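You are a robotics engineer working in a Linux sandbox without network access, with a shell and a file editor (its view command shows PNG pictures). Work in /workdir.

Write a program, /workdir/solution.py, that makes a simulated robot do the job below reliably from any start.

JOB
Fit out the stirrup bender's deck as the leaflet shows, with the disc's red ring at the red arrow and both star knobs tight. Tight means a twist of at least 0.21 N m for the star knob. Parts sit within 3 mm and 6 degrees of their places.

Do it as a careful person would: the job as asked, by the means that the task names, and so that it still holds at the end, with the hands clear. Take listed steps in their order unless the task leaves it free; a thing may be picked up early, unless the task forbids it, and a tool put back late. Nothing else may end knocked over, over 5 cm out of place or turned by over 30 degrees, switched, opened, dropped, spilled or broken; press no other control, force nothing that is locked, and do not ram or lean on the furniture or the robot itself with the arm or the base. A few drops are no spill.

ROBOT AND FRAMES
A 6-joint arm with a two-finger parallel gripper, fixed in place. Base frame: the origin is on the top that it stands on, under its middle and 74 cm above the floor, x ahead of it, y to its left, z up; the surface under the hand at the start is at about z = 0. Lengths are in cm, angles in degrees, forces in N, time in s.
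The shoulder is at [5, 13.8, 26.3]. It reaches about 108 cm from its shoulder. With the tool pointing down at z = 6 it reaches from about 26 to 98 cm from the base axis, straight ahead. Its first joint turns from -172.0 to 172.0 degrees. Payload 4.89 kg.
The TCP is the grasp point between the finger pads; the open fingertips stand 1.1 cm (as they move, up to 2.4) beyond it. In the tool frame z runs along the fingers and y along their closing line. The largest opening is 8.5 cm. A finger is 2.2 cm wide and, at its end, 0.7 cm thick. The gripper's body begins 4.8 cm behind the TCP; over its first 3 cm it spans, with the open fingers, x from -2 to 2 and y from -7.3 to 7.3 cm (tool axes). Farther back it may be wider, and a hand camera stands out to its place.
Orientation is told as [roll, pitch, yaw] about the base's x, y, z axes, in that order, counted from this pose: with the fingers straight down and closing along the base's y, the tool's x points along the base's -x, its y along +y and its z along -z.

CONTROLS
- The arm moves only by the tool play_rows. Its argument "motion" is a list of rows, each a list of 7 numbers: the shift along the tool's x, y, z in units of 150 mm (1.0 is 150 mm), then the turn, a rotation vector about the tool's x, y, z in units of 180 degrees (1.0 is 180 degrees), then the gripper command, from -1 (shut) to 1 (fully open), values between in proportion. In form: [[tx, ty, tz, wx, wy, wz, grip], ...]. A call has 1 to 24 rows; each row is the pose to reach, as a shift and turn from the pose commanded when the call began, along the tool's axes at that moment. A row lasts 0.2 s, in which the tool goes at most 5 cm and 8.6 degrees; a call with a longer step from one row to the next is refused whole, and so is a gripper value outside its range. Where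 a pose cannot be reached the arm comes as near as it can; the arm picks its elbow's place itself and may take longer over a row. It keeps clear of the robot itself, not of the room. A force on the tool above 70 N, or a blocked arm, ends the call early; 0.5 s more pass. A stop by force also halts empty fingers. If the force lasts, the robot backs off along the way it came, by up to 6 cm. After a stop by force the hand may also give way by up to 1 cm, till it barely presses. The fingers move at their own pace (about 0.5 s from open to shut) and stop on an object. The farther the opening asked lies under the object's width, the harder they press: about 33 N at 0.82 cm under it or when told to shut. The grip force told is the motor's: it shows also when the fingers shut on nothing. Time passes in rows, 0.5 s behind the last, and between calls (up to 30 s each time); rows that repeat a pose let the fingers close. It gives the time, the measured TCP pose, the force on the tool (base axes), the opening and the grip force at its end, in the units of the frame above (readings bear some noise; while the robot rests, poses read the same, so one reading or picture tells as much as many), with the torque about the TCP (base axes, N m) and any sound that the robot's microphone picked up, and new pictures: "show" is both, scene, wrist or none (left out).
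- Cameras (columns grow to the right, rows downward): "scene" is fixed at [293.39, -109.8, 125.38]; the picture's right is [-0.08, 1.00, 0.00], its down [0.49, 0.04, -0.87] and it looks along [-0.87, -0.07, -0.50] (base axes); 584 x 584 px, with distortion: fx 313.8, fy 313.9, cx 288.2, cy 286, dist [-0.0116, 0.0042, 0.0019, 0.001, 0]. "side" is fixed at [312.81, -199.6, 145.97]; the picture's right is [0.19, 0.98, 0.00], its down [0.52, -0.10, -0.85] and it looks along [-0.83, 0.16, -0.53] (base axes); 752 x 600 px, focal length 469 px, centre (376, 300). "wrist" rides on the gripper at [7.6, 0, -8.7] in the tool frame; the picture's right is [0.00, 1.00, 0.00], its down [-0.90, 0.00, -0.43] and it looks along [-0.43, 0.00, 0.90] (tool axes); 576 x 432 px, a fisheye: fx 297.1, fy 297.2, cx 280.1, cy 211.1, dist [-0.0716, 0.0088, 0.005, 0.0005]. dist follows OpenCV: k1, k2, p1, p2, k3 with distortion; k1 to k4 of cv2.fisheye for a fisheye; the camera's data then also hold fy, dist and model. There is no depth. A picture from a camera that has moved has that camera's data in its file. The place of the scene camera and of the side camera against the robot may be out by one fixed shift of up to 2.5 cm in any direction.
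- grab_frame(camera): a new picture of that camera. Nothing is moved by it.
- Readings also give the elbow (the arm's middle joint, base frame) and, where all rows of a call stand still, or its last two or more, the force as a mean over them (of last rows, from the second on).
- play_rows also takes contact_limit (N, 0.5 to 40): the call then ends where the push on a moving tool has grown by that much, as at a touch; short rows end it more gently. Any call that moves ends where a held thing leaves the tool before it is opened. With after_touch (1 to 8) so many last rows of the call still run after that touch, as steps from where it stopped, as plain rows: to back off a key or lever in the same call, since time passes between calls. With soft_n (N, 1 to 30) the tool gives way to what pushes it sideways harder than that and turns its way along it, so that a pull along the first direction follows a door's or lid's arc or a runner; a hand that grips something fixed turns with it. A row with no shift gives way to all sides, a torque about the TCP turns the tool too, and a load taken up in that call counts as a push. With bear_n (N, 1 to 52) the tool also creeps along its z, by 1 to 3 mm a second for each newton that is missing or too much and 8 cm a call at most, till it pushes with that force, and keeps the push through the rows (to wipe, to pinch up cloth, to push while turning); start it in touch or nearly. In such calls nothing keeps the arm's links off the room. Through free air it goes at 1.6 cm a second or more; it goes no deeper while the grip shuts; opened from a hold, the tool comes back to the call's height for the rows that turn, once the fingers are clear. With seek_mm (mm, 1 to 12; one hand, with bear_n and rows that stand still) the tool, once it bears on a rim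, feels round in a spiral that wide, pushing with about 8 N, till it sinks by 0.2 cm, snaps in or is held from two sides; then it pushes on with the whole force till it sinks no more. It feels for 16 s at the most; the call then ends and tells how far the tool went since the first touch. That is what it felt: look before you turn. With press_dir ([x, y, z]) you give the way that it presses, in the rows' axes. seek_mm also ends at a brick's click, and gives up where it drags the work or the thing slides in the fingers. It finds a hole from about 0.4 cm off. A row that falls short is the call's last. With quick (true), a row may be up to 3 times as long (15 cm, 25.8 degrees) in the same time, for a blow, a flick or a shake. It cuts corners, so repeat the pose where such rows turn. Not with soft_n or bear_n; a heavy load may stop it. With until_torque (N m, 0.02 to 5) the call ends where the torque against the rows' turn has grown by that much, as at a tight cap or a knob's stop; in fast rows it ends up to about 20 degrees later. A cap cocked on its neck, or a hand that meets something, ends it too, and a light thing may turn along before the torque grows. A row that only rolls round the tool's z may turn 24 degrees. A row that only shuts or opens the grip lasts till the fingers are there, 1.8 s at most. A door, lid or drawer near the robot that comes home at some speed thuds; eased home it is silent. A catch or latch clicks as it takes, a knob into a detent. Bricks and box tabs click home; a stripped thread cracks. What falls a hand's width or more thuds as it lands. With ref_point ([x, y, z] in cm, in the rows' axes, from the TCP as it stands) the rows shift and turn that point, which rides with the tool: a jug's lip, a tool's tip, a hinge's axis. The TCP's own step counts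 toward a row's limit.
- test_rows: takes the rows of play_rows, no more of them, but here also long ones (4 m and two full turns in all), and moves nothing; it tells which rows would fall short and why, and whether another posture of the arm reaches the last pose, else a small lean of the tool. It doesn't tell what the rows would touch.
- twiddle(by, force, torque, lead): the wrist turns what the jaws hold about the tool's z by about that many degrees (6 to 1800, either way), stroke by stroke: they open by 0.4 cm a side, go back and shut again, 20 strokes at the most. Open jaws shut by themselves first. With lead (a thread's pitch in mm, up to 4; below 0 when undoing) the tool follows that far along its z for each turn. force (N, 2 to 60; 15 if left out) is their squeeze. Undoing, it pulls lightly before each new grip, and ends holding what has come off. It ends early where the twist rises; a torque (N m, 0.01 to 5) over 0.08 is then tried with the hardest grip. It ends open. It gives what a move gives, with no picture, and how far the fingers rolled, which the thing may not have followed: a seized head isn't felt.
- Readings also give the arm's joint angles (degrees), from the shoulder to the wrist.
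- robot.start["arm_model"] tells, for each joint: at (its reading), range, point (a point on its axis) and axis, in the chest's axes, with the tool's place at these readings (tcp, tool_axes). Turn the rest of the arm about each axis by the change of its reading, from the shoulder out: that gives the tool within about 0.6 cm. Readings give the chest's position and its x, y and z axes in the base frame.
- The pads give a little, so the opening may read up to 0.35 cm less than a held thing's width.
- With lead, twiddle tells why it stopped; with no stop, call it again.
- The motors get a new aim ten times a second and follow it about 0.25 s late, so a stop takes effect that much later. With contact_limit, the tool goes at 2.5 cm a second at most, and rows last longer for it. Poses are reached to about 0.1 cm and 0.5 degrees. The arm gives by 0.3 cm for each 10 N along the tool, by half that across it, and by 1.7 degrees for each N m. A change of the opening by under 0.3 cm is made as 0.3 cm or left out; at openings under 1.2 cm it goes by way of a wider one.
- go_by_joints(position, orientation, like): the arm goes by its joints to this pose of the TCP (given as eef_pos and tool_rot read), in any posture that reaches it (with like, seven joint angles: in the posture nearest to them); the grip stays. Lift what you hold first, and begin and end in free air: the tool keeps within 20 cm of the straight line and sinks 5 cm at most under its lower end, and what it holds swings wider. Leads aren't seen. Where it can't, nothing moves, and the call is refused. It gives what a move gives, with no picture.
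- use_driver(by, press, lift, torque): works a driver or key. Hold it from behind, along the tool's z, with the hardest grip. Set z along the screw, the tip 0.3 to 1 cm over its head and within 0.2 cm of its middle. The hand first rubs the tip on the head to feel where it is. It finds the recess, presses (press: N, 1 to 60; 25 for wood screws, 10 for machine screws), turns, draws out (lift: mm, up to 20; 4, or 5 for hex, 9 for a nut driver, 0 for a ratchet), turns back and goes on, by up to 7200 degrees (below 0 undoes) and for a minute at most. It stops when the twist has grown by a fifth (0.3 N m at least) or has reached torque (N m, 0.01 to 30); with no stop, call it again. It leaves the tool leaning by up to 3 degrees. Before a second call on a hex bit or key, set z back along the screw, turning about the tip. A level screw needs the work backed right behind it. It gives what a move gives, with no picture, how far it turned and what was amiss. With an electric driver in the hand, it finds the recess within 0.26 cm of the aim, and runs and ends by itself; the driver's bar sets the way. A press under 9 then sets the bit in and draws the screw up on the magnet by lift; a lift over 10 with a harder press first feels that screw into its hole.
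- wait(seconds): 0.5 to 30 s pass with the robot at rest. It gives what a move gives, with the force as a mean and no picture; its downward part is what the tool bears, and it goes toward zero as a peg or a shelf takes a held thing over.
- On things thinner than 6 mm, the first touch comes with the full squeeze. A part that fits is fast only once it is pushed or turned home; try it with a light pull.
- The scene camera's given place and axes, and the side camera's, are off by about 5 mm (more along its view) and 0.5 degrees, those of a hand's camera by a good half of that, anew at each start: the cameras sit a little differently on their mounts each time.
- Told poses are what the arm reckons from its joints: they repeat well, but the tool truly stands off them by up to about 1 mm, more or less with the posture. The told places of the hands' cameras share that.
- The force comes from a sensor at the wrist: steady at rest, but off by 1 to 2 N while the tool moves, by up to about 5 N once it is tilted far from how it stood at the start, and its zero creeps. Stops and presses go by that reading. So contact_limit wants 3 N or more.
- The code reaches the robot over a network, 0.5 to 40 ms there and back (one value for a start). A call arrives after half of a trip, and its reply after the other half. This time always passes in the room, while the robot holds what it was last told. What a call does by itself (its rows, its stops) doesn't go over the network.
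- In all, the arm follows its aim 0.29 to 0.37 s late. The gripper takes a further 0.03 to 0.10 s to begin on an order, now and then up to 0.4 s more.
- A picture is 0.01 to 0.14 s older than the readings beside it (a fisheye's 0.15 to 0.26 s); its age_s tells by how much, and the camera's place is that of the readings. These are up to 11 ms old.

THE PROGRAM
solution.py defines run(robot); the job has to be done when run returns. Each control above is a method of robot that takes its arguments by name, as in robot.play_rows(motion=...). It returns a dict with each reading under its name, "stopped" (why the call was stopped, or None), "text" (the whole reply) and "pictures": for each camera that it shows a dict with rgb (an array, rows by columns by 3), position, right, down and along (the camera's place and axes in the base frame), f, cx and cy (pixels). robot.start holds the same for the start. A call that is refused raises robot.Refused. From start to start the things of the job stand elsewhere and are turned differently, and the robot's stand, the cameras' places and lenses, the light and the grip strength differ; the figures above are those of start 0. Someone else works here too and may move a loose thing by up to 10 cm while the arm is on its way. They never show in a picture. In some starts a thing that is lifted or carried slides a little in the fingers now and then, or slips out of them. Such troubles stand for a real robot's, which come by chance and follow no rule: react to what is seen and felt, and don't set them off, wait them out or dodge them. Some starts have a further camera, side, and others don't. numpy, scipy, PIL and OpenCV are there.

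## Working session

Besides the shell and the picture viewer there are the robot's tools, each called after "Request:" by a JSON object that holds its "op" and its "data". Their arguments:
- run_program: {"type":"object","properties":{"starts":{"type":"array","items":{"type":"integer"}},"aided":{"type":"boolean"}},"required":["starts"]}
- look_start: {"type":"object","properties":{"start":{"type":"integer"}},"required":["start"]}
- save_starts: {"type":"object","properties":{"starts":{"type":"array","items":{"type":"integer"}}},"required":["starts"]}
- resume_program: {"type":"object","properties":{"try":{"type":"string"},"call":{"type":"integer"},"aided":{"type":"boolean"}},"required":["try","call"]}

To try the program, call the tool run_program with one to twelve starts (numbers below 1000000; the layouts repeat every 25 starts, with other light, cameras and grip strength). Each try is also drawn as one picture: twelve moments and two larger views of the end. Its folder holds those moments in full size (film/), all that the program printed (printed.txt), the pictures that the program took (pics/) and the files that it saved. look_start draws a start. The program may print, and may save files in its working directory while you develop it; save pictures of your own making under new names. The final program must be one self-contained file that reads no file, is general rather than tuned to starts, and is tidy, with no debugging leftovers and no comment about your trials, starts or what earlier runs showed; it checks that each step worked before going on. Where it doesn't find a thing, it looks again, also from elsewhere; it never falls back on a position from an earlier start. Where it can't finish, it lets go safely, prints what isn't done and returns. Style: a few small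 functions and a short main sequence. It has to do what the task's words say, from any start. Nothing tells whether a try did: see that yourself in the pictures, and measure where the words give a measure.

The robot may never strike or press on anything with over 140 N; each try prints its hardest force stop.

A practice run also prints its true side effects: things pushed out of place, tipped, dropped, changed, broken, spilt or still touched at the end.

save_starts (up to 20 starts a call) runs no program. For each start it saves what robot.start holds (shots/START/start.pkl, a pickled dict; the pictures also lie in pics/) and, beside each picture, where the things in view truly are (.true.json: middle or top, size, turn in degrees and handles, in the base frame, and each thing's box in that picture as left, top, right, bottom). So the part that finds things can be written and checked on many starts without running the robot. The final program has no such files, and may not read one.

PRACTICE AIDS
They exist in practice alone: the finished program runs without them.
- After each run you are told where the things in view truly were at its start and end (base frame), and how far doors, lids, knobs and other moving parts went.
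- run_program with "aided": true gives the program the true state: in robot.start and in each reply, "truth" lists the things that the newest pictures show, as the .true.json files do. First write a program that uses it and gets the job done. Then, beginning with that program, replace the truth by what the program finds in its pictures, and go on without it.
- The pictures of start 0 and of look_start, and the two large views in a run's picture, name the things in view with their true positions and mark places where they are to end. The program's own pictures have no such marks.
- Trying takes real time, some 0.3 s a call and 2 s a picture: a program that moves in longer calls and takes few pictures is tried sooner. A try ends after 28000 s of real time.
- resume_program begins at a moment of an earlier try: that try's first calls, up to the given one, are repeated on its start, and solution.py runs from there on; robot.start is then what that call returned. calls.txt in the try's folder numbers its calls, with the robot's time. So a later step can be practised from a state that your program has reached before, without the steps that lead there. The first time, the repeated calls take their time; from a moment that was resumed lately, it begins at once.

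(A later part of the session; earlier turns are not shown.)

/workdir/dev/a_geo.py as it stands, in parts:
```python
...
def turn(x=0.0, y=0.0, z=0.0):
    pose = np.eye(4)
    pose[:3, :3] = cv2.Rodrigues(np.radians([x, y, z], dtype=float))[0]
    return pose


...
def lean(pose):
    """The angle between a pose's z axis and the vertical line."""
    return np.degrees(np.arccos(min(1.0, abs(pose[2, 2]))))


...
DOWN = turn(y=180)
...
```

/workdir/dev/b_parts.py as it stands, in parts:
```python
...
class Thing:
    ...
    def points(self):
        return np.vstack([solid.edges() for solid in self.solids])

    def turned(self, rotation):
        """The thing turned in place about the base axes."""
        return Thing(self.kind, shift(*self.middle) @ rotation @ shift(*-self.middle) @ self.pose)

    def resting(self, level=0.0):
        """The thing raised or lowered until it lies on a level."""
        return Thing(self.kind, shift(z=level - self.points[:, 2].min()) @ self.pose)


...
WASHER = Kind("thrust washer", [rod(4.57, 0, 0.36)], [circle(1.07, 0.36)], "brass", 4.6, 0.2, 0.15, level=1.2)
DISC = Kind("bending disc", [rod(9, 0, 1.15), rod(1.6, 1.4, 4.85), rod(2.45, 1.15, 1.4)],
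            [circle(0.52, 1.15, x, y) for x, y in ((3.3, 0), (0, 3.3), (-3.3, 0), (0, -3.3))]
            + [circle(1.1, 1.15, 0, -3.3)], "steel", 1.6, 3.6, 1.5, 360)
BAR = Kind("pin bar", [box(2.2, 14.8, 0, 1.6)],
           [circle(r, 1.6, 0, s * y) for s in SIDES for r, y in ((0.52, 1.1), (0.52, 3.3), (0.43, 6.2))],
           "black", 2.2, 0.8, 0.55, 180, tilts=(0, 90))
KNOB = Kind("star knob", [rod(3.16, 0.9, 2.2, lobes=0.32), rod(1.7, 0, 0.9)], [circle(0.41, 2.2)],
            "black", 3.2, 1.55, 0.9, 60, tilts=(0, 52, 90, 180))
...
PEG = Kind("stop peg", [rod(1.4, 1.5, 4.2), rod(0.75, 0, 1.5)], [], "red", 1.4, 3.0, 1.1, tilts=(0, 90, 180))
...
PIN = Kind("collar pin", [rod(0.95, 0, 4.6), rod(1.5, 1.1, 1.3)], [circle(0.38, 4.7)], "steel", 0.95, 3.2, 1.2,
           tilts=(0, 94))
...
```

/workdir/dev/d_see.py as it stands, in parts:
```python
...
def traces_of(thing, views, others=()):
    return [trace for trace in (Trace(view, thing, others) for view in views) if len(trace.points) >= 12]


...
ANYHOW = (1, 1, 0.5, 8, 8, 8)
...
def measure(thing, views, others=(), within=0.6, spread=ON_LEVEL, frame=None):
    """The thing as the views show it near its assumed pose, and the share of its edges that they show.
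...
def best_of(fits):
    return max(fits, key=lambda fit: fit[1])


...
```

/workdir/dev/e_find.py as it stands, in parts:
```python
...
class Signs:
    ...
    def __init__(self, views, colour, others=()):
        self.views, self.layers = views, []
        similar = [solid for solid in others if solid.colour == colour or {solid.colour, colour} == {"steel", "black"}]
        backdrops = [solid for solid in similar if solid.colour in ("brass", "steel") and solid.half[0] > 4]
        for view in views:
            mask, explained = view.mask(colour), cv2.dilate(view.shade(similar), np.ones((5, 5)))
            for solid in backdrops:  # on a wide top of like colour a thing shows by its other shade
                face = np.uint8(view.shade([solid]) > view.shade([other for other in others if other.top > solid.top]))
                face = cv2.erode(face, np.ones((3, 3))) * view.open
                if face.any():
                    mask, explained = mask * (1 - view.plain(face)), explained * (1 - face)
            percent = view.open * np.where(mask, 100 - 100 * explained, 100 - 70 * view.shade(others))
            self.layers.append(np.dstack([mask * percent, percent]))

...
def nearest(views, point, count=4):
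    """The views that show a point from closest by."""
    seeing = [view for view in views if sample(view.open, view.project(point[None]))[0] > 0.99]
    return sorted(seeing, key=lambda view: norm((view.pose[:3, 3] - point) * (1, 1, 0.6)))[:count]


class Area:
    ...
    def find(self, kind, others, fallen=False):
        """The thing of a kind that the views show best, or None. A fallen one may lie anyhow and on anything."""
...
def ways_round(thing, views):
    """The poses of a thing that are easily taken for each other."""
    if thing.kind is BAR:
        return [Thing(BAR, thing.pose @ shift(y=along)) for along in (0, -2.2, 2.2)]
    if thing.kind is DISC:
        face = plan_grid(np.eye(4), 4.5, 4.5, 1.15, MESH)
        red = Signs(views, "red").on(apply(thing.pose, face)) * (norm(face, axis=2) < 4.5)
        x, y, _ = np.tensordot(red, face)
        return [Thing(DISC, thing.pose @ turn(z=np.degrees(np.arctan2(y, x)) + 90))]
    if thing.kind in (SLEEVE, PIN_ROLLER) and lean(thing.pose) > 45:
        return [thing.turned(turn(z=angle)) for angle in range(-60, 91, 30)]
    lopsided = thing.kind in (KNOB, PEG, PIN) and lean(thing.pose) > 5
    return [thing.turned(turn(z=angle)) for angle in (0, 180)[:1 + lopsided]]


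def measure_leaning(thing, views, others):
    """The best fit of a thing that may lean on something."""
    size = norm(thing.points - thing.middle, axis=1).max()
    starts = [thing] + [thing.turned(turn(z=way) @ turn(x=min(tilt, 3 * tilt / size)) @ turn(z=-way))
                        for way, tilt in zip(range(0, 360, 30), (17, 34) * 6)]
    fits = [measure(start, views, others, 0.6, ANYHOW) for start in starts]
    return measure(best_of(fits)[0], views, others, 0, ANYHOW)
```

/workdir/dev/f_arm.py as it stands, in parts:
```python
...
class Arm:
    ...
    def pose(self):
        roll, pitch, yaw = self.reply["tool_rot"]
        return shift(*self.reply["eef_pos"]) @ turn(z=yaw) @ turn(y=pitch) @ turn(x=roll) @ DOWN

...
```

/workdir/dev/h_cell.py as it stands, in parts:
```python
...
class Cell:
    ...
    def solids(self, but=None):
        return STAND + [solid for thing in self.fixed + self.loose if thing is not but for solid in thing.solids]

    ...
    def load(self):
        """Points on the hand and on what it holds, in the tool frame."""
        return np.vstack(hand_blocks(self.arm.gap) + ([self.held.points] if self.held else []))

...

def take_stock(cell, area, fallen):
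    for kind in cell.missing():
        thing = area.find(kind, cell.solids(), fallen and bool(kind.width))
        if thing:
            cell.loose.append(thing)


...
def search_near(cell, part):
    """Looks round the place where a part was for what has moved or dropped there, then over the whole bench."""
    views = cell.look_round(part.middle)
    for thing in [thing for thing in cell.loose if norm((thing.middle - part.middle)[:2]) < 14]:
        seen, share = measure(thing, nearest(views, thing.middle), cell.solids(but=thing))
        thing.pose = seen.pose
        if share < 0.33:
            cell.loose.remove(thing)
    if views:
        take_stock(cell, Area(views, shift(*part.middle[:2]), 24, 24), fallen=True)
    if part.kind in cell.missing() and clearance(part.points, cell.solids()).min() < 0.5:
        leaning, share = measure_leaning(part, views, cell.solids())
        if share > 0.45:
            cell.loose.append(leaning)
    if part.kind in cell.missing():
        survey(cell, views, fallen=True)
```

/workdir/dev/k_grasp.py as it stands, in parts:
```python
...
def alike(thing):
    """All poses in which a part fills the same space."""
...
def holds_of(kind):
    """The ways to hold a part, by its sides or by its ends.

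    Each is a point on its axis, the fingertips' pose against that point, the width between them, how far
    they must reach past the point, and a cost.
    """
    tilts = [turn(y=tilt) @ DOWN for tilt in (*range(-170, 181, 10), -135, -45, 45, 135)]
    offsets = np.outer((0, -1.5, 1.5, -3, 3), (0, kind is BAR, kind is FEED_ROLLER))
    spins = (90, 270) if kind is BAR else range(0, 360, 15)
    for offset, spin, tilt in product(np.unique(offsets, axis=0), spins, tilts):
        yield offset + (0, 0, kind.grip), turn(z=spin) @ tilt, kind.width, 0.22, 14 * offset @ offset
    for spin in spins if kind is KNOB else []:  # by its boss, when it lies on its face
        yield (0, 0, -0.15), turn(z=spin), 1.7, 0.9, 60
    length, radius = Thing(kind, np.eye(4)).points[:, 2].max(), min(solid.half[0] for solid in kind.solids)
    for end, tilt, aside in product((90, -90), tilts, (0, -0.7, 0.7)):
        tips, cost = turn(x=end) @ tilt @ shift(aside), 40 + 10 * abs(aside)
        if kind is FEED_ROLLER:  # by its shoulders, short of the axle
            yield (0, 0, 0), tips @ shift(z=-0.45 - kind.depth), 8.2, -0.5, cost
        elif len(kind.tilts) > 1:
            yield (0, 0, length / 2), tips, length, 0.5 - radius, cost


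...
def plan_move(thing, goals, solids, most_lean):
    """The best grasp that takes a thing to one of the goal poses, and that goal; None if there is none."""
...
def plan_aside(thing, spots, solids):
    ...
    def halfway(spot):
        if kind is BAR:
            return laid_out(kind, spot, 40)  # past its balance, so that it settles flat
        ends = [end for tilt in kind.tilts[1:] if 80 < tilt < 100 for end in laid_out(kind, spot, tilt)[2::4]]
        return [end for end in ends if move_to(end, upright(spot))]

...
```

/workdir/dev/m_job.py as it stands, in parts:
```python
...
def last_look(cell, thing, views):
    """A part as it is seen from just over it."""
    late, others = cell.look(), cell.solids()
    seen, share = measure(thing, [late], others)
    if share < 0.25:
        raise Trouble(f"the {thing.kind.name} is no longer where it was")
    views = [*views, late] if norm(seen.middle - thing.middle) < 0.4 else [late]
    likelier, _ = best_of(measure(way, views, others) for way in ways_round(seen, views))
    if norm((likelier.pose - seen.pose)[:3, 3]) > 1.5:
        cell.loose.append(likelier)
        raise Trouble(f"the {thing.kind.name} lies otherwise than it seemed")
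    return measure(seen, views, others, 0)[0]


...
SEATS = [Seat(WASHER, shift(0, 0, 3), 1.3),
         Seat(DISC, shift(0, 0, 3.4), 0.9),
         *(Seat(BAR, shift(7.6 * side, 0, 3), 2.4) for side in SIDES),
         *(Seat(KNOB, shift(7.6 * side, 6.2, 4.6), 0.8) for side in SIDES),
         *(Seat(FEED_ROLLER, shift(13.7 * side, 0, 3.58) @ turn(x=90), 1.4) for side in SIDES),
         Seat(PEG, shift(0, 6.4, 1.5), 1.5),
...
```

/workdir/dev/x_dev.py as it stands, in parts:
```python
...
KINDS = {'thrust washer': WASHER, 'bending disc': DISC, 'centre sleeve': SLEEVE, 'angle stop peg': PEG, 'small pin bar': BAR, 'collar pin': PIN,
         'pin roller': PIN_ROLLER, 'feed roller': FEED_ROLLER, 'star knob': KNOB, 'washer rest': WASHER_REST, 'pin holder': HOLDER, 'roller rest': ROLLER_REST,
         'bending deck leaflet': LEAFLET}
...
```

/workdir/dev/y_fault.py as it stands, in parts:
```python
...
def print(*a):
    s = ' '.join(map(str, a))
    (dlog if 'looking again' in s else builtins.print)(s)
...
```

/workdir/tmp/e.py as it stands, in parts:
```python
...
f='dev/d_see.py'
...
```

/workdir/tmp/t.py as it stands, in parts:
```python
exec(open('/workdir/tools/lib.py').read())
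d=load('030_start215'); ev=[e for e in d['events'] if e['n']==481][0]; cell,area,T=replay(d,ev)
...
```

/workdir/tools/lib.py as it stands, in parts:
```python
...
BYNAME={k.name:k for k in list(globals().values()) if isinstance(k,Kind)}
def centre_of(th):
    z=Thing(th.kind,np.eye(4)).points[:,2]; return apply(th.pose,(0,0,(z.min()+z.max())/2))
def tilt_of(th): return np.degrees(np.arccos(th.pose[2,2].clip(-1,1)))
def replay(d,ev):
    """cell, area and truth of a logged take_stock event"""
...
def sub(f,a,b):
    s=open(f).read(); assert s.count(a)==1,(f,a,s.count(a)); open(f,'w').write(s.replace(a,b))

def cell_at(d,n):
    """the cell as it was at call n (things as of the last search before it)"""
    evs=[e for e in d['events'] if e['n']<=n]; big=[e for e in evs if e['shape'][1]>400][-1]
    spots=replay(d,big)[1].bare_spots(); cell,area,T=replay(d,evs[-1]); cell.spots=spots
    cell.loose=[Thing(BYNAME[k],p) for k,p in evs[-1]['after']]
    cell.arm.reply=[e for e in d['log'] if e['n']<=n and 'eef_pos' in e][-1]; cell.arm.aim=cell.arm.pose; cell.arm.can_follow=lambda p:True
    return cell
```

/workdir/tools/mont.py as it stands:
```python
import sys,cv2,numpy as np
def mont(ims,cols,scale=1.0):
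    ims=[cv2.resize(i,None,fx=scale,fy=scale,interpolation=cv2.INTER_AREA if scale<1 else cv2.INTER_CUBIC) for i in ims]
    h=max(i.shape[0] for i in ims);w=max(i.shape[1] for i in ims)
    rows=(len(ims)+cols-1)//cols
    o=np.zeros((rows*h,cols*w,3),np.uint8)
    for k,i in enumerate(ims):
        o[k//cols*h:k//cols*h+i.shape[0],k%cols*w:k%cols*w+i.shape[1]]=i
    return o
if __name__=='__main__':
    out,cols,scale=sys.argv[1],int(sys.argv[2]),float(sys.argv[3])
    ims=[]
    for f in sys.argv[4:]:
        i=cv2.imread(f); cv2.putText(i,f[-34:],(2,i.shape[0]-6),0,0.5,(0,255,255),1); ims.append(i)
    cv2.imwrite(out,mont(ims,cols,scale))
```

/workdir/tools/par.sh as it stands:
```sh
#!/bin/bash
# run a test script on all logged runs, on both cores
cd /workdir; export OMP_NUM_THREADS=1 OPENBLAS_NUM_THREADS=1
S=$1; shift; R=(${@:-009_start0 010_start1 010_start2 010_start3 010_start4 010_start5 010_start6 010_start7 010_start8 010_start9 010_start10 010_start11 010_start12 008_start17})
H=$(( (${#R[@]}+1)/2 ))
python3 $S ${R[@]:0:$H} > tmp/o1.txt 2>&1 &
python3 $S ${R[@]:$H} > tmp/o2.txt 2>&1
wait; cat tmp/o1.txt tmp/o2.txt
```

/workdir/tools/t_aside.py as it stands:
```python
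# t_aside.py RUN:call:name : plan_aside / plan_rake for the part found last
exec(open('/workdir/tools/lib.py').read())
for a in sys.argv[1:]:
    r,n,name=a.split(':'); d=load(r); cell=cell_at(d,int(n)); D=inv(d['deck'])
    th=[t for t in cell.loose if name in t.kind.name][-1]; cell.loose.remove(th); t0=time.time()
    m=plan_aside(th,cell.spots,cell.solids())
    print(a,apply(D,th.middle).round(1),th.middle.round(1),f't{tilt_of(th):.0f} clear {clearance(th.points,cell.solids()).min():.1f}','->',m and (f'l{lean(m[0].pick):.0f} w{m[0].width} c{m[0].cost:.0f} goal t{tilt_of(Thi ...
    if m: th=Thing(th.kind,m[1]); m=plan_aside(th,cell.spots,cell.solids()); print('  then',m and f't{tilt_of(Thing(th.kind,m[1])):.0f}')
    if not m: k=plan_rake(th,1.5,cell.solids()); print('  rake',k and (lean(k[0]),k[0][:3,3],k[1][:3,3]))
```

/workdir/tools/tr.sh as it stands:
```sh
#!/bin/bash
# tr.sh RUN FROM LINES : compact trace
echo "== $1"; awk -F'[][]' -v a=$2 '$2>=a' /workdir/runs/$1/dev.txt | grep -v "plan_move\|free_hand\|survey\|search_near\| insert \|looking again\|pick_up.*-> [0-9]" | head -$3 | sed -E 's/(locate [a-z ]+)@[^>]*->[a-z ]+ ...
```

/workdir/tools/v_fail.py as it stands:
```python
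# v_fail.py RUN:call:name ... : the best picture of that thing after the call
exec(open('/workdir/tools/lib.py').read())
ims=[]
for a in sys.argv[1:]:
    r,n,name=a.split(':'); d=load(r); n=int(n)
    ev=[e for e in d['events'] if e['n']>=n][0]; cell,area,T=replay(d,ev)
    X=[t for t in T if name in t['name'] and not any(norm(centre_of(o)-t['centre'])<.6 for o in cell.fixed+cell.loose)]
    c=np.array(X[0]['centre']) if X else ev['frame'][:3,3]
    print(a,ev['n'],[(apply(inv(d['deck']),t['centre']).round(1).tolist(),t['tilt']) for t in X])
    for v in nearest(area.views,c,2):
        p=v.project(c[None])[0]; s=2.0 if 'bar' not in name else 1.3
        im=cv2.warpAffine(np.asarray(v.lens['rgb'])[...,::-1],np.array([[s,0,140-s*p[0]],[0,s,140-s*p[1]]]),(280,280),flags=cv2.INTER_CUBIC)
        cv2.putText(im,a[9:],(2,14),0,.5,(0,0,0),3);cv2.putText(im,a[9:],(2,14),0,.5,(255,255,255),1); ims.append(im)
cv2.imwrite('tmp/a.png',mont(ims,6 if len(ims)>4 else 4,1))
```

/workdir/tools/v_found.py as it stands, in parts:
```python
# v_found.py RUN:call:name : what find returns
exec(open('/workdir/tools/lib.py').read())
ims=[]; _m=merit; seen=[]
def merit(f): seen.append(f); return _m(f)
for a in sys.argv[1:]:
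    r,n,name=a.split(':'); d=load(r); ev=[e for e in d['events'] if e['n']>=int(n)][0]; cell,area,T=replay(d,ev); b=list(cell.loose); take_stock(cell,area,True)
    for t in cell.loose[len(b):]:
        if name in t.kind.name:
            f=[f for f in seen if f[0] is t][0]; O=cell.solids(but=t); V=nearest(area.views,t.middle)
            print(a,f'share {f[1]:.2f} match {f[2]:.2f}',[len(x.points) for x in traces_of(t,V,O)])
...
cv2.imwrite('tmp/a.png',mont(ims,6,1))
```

View /workdir/tmp/a.png

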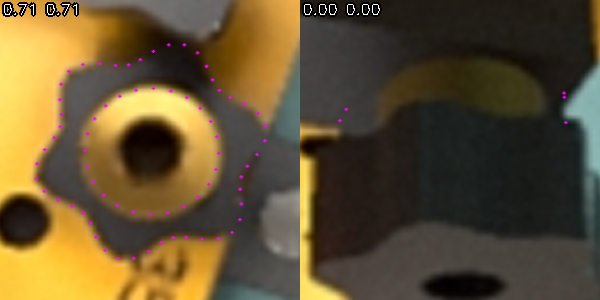

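```bash
cd /workdir
cat > tmp/ed.py <<'E'
exec(open('/workdir/tools/lib.py').read())
sub('dev/m_job.py','''    if share < 0.25:
''','''    if share < 0.25 and traces_of(thing, [late], others):
''')
sub('dev/h_cell.py','''def take_stock(cell, area, fallen):
''','''def recheck(cell, views):
    """Measures anew the loose things that the views look down on, and forgets those that are gone."""
    for thing in list(cell.loose):
        close = nearest(views, thing.middle)
        if any(norm((view.pose[:3, 3] - thing.middle)[:2]) < 12 for view in close):
            seen, share = measure(thing, close, cell.solids(but=thing))
            thing.pose = seen.pose
            if share < 0.33:
                cell.loose.remove(thing)


def take_stock(cell, area, fallen):
    if fallen:
        recheck(cell, area.views)
''')
sub('dev/h_cell.py','''    for thing in [thing for thing in cell.loose if norm((thing.middle - part.middle)[:2]) < 14]:
        seen, share = measure(thing, nearest(views, thing.middle), cell.solids(but=thing))
        thing.pose = seen.pose
        if share < 0.33:
            cell.loose.remove(thing)
''','')
sub('dev/e_find.py','''solid.colour in ("brass", "steel") and solid.half[0] > 4]''','''max(solid.half) > 4 and 2.9 < solid.top < 5]''')
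sub('dev/e_find.py','''# on a wide top of like colour a thing shows by its other shade''','''# on deck, disc or bar of like colour a thing shows by its other shade''')
E
python3 tmp/ed.py; cat > tools/t_recheck.py <<'E'
# shares of loose things in fallen searches, against whether they had moved
exec(open('/workdir/tools/lib.py').read())
out=[]
for r in sys.argv[1:]:
    d=load(r); evs=[e for e in d['events'] if e['fallen']]; evs=[e for e in evs if e['shape'][1]<=200][:8]+[e for e in evs if e['shape'][1]>200][:1]
    for ev in evs:
        cell,area,T=replay(d,ev)
        for t in cell.loose:
            close=nearest(area.views,t.middle); dist=min([norm((v.pose[:3,3]-t.middle)[:2]) for v in close],default=99)
            if dist<16:
                e=min([norm(x['centre']-centre_of(t)) for x in T if KINDS[x['name']] is t.kind],default=99)
                s,sh=measure(t,close,cell.solids(but=t)); e2=min([norm(x['centre']-centre_of(s)) for x in T if KINDS[x['name']] is t.kind],default=99)
                out.append((r,ev['n'],t.kind.name,dist,len(close),e,e2,sh,measure(t,close,cell.solids(but=t),0)[1]))
pickle.dump(out,open(f'tmp/rc_{sys.argv[1]}.pkl','wb'))
E
rm -f tmp/rc_*; tools/par.sh tools/t_recheck.py $(ls runs | grep -E "^(024|030)_"); python3 - <<'E'
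import pickle,glob,numpy as np
O=[o for f in glob.glob('/workdir/tmp/rc_*') for o in pickle.load(open(f,'rb'))]
for lo,hi in((0,6),(6,12),(12,16)):
    A=[o for o in O if lo<=o[3]<hi]; still=[o for o in A if o[5]<.4]; gone=[o for o in A if o[6]>.8 and o[5]>.8]
    print(lo,hi,'still',len(still),'dropped',[(o[2],o[4],round(o[7],2),round(o[8],2)) for o in still if o[7]<.33][:8],'worsened',[(o[2],o[4],round(o[6],1)) for o in still if o[6]>.5][:8],'\n   gone',len(gone),'kept',[(o[2],round(o[6],1),round(o[7],2)) for o in gone if o[7]>=.33][:12])
E
```

```text
0 6 still 173 dropped [] worsened [] 
   gone 4 kept [('roller rest', np.float64(1.5), np.float32(0.45)), ('roller rest', np.float64(1.5), np.float32(0.4))]
6 12 still 253 dropped [] worsened [] 
   gone 2 kept [('washer rest', np.float64(2.3), np.float32(0.62))]
12 16 still 166 dropped [] worsened [] 
   gone 1 kept [('washer rest', 99, np.float32(0.89))]
```

```bash
cd /workdir && sed -i 's/\[:2\]) < 12 for view in close/[:2]) < 16 for view in close/' dev/h_cell.py && sed -i 's/for t in cell.loose\[len(b):\]:/for t in [t for t in cell.loose if not any(t is x for x in b)]:/' tools/v_found.py && python3 tools/t_why.py 030_start219:881:collar && python3 tools/v_found.py 030_start215:481:feed 030_start219:901:collar 030_start219:1075:collar 024_start46:1069:collar
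```

```text
030_start219:881:collar [-7.4 -0.3  5.1] 90
  #0 t0 L3.0 match 0.53 share 0.24 err 1.48
  #2 t0 L4.5 match 0.35 share 0.20 err 1.79
  #5 t0 L4.5 match 0.31 share 0.23 err 2.45
  #6 t0 L4.5 match 0.31 share 0.24 err 1.75
  #7 t94 L3.0 match 0.17 share 0.29 err 1.98
  #0 t94 L4.5 match 0.60 share 0.49 err 0.08
  #10 t94 L4.5 match 0.24 share 0.29 err 1.84
  at truth share 0.48
030_start215:481:feed share 0.69 match 0.80 [117, 118, 96, 118]
030_start219:901:collar share 0.49 match 0.60 [83, 99, 102]
030_start219:1075:collar share 0.51 match 0.59 [99, 99, 79, 97]
024_start46:1069:collar share 0.56 match 0.24 [105, 107, 85, 109]
```

View /workdir/tmp/a.png

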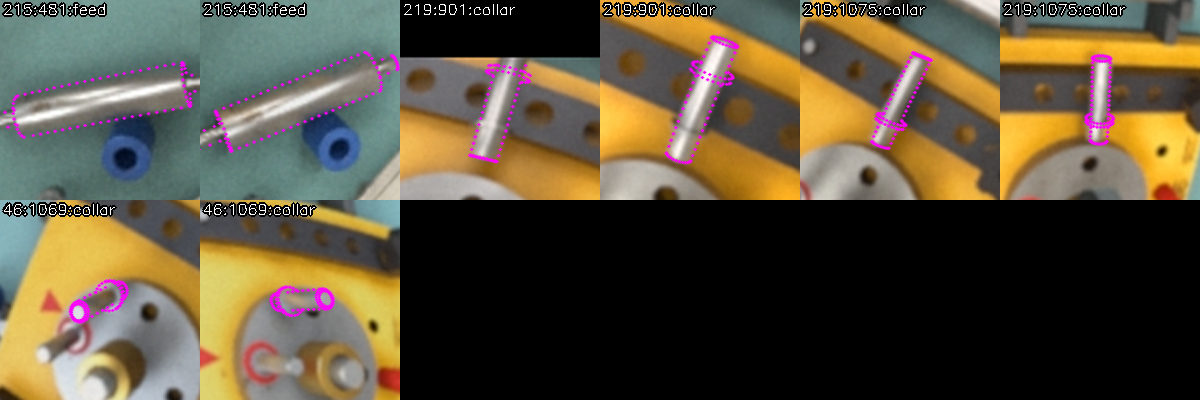

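```bash
cd /workdir && cat > tmp/t_lean.py <<'E'
exec(open('/workdir/tools/lib.py').read())
old=measure_leaning
def new(thing, views, others):
    size, foot = norm(thing.points - thing.middle, axis=1).max(), thing.points[:, 2].min()
    starts = [thing] + [thing.turned(turn(z=way) @ turn(x=tilt * min(1, 4.5 / size)) @ turn(z=-way)).resting(foot)
                        for way, tilt in zip(range(0, 360, 12), (12, 24, 36) * 10)]
    fits = sorted((measure(start, views, others, min(1.2, size/3), ANYHOW) for start in starts), key=lambda f:-f[1])
    return best_of(measure(measure(f[0], views, others, .6, ANYHOW)[0], views, others, 0, ANYHOW) for f in fits[:3])
for a in sys.argv[1:]:
    r,n,name=a.split(':'); d=load(r); ev=[e for e in d['events'] if e['n']>=int(n)][0]; cell,area,T=replay(d,ev); o=''
    X=[t for t in T if name in t['name']]; kind=KINDS[X[0]['name']]; recheck(cell,area.views)
    for measure_leaning in (old,new):
        t0=time.time(); t=area.find(kind,cell.solids(),True)
        o+=f" | {time.time()-t0:.0f}s "+(f"err {min(norm(x['centre']-centre_of(t)) for x in X):.2f} t{tilt_of(t):.0f} sh {measure(t,nearest(area.views,t.middle),cell.solids(),0)[1]:.2f}" if t else 'None')
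    print(a,o,flush=True)
E
tools/par.sh tmp/t_lean.py 030_start212:157:disc 024_start43:285:feed 024_start43:617:sleeve 024_start38:286:bar 029_start200:211:bar 024_start40:1361:"pin" 030_start213:156:disc 030_start221:987:peg 013_start16:427:feed 013_start18:794:feed
```

```text
030_start212:157:disc  | 7s None | 17s err 0.10 t37 sh 0.81
024_start43:285:feed  | 6s err 1.12 t90 sh 0.40 | 11s err 0.04 t72 sh 0.64
024_start43:617:sleeve  | 15s None | 17s None
024_start38:286:bar  | 16s err 0.11 t98 sh 0.70 | 21s err 0.10 t98 sh 0.70
029_start200:211:bar  | 11s err 3.27 t94 sh 0.52 | 14s err 0.07 t94 sh 0.74
024_start40:1361:pin  | 11s None | 15s None
030_start213:156:disc  | 0s None | 0s None
030_start221:987:peg  | 4s err 0.51 t90 sh 0.82 | 5s err 0.51 t90 sh 0.82
013_start16:427:feed  | 7s err 0.04 t86 sh 0.69 | 12s err 0.04 t87 sh 0.69
013_start18:794:feed  | 5s err 0.13 t90 sh 0.69 | 9s err 0.13 t90 sh 0.69
```

```bash
cd /workdir && cat > tmp/ed.py <<'E'
s=open('dev/e_find.py').read(); a=s.index('def measure_leaning')
s=s[:a]+'''def measure_leaning(thing, views, others):
    """The best fit of a thing that may lean on something."""
    size, foot = norm(thing.points - thing.middle, axis=1).max(), thing.points[:, 2].min()
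    starts = [thing.turned(turn(z=way) @ turn(x=tilt * min(1, 4.5 / size)) @ turn(z=-way)).resting(foot)
              for way, tilt in zip(range(0, 360, 12), (12, 24, 36) * 10)] + [thing]
    for within in (min(1.2, size / 3), 0.6, 0):
        fits = sorted((measure(start, views, others, within, ANYHOW) for start in starts), key=lambda fit: -fit[1])
        starts = [fitted for fitted, _ in fits[:3]]
    return fits[0]


'''
open('dev/e_find.py','w').write(s)
E
python3 tmp/ed.py; python3 tools/v_fail.py 030_start213:140:disc 030_start213:186:disc 030_start215:1100:collar 030_start216:1350:sleeve; cat > tmp/t.py <<'E'
exec(open('/workdir/tools/lib.py').read())
d=load('030_start212'); cell=cell_at(d,157); ev=[e for e in d['events'] if e['n']>=157][0]; _,area,T=replay(d,ev); t=area.find(DISC,cell.solids(),True)
seated=Thing(DISC,cell.deck.pose@SEATS[1].pose); m=plan_move(t,alike(seated),cell.solids(),25); print(m and (lean(m[0].pick),m[0].cost,lean(m[1]@inv(m[0].held.pose))))
E
python3 tmp/t.py
```

```text
030_start213:140:disc 156 [([-31.0, 1.3, 2.2], 135)]
030_start213:186:disc 186 [([-31.0, 1.3, 2.2], 135)]
030_start215:1100:collar 1106 [([5.7, 0.9, 3.7], 94)]
030_start216:1350:sleeve 1362 [([-4.6, 3.8, 4.5], 90)]
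None
```

View /workdir/tmp/a.png

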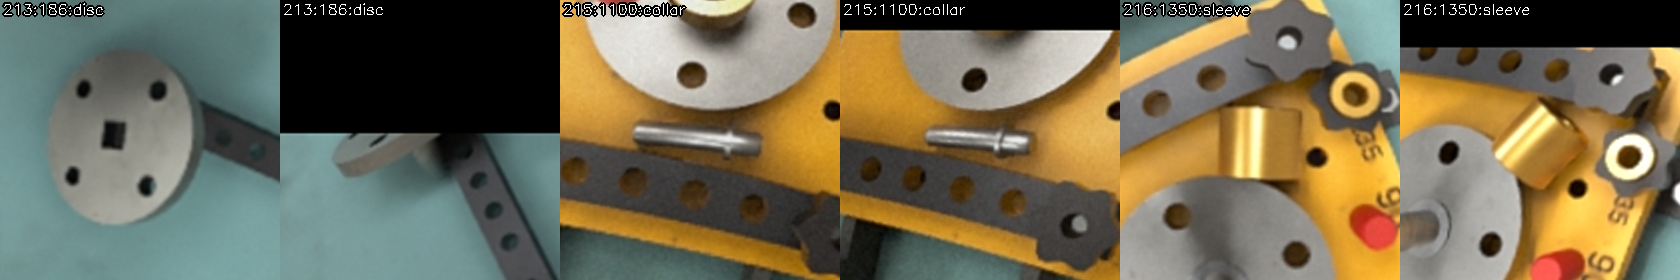

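```bash
cd /workdir && tools/tr.sh 030_start215 1100 6; tools/tr.sh 030_start216 1350 5; cat > tmp/ed.py <<'E'
exec(open('/workdir/tools/lib.py').read())
sub('dev/b_parts.py','"steel", 1.6, 3.6, 1.5, 360)','"steel", 1.6, 3.6, 1.5, 360, tilts=(0, 135))')
sub('dev/e_find.py','    if thing.kind is DISC:\n','    if thing.kind is DISC and thing.pose[2, 2] > 0:\n')
sub('dev/e_find.py','(KNOB, PEG, PIN) and lean','(DISC, KNOB, PEG, PIN) and lean')
sub('dev/k_grasp.py','''        if kind is BAR:
            return laid_out''','''        if kind in (DISC, BAR):
            return laid_out''')
sub('dev/k_grasp.py','''    tilts = [turn(y=tilt) @ DOWN for tilt in (*range(-170, 181, 10), -135, -45, 45, 135)]
''','''    tilts = [turn(y=tilt) @ DOWN for tilt in (*range(-170, 181, 10), -135, -45, 45, 135)
             if kind is not DISC or abs(tilt) <= 90]
''')
sub('dev/k_grasp.py','        elif len(kind.tilts) > 1:','        elif kind not in (WASHER, DISC):')
sub('tools/lib.py',"    cell.loose=[Thing(BYNAME[k],p) for k,p in evs[-1]['after']]\n","    cell.loose=[Thing(BYNAME[k],p) for k,p in evs[-1]['after']]\n    if os.environ.get('REFIND'): take_stock(cell,area,True)\n")
E
python3 tmp/ed.py; python3 tools/t_why.py 030_start213:186:disc 030_start213:216:disc; REFIND=1 python3 tools/t_aside.py 030_start212:157:disc 030_start213:216:disc
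```

```text
== 030_start215
[1106] find  True -> @[5.43 0.81 3.68]t94 true-est [0.23 0.08 0.02] tilt 94
[1109] locate @[5.38 0.79 3.68]t94 true-est [0.28 0.1 0.02] tilt 94
[1109] plan_aside @[5.38 0.79 3.68]t94 -> None
[1109] plan_rake @[5.38 0.79 3.68]t94 0.30 -> None
[1109] rake_out @[5.38 0.79 3.68]t94 RAISED the fingers cannot get at the 
[1124] find  True -> @[5.46 0.79 3.68]t94 true-est [0.2 0.1 0.02] tilt 94
== 030_start216
[1362] find  True -> @[-4.56 3.81 4.48]t90 true-est [-0.08 0.01 0.02] tilt 90
[1365] locate @[-4.56 3.8 4.48]t90 true-est [-0.08 0.02 0.02] tilt 90
[1365] plan_aside @[-4.56 3.8 4.48]t90 -> grasp(l42 w3.0 c6)
[1372] pick_up @[-4.56 3.8 4.48]t90 grasp(l42 w3.0 c6) RAISED the fingers met something on the way to the 
[1390] find  True -> @[-4.56 3.8 4.49]t90 true-est [-0.08 0.02 0.02] tilt 90
030_start213:186:disc [-31.    1.3   2.2] 135
  #0 t0 L0.0 match 0.28 share 0.14 err 1.45
  #0 t0 L1.5 match 0.32 share 0.19 err 2.05
  #1 t135 L1.5 match 0.26 share 0.23 err 2.05
  at truth share 0.26
030_start213:216:disc [-31.    1.3   2.2] 135
  #0 t0 L0.0 match 0.33 share 0.15 err 1.21
  #0 t0 L1.5 match 0.41 share 0.14 err 2.03
  #0 t135 L1.5 match 0.34 share 0.14 err 2.66
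  #2 t135 L1.5 match 0.31 share 0.18 err 1.73
  at truth share 0.22
030_start212:157:disc [-14.2  -8.2   3.1] [ 19.2 -39.8   3.1] t37 clear 0.2 -> ('l7 w1.6 c0 goal t0', array([-46.,  23.,   0.]), np.float64(7.3497729444923685)) 1s
  then t0
030_start213:216:disc [-31.1   0.    3.6] [28.6 10.3  3.6] t135 clear 0.3 -> None 1s
  rake (np.float64(29.99999999999998), array([30.11,  7.01,  9.31]), array([ 3.32, -7.28,  0.  ]))
```

```bash
cd /workdir && cat dev/build.sh && wc -l dev/*.py
```

```text
#!/bin/bash
cd /workdir
if [ $1 = final ]; then cat dev/[a-w]_*.py > solution.py
else (echo 'import os; os.environ["OPENBLAS_NUM_THREADS"] = os.environ["OMP_NUM_THREADS"] = "1"'; cat dev/[a-w]_*.py dev/x_dev.py dev/y_$1.py) > solution.py; fi
python3 -m py_compile solution.py
  123 dev/a_geo.py
   88 dev/b_parts.py
   34 dev/base0.py
   87 dev/c_body.py
  257 dev/d_see.py
  141 dev/e_find.py
  101 dev/f_arm.py
  192 dev/h_cell.py
  178 dev/k_grasp.py
   44 dev/kin.py
  274 dev/m_job.py
   30 dev/x_dev.py
   32 dev/y_aided.py
   94 dev/y_fault.py
   64 dev/y_main.py
   19 dev/y_probe.py
   13 dev/y_survey.py
 1771 total
```

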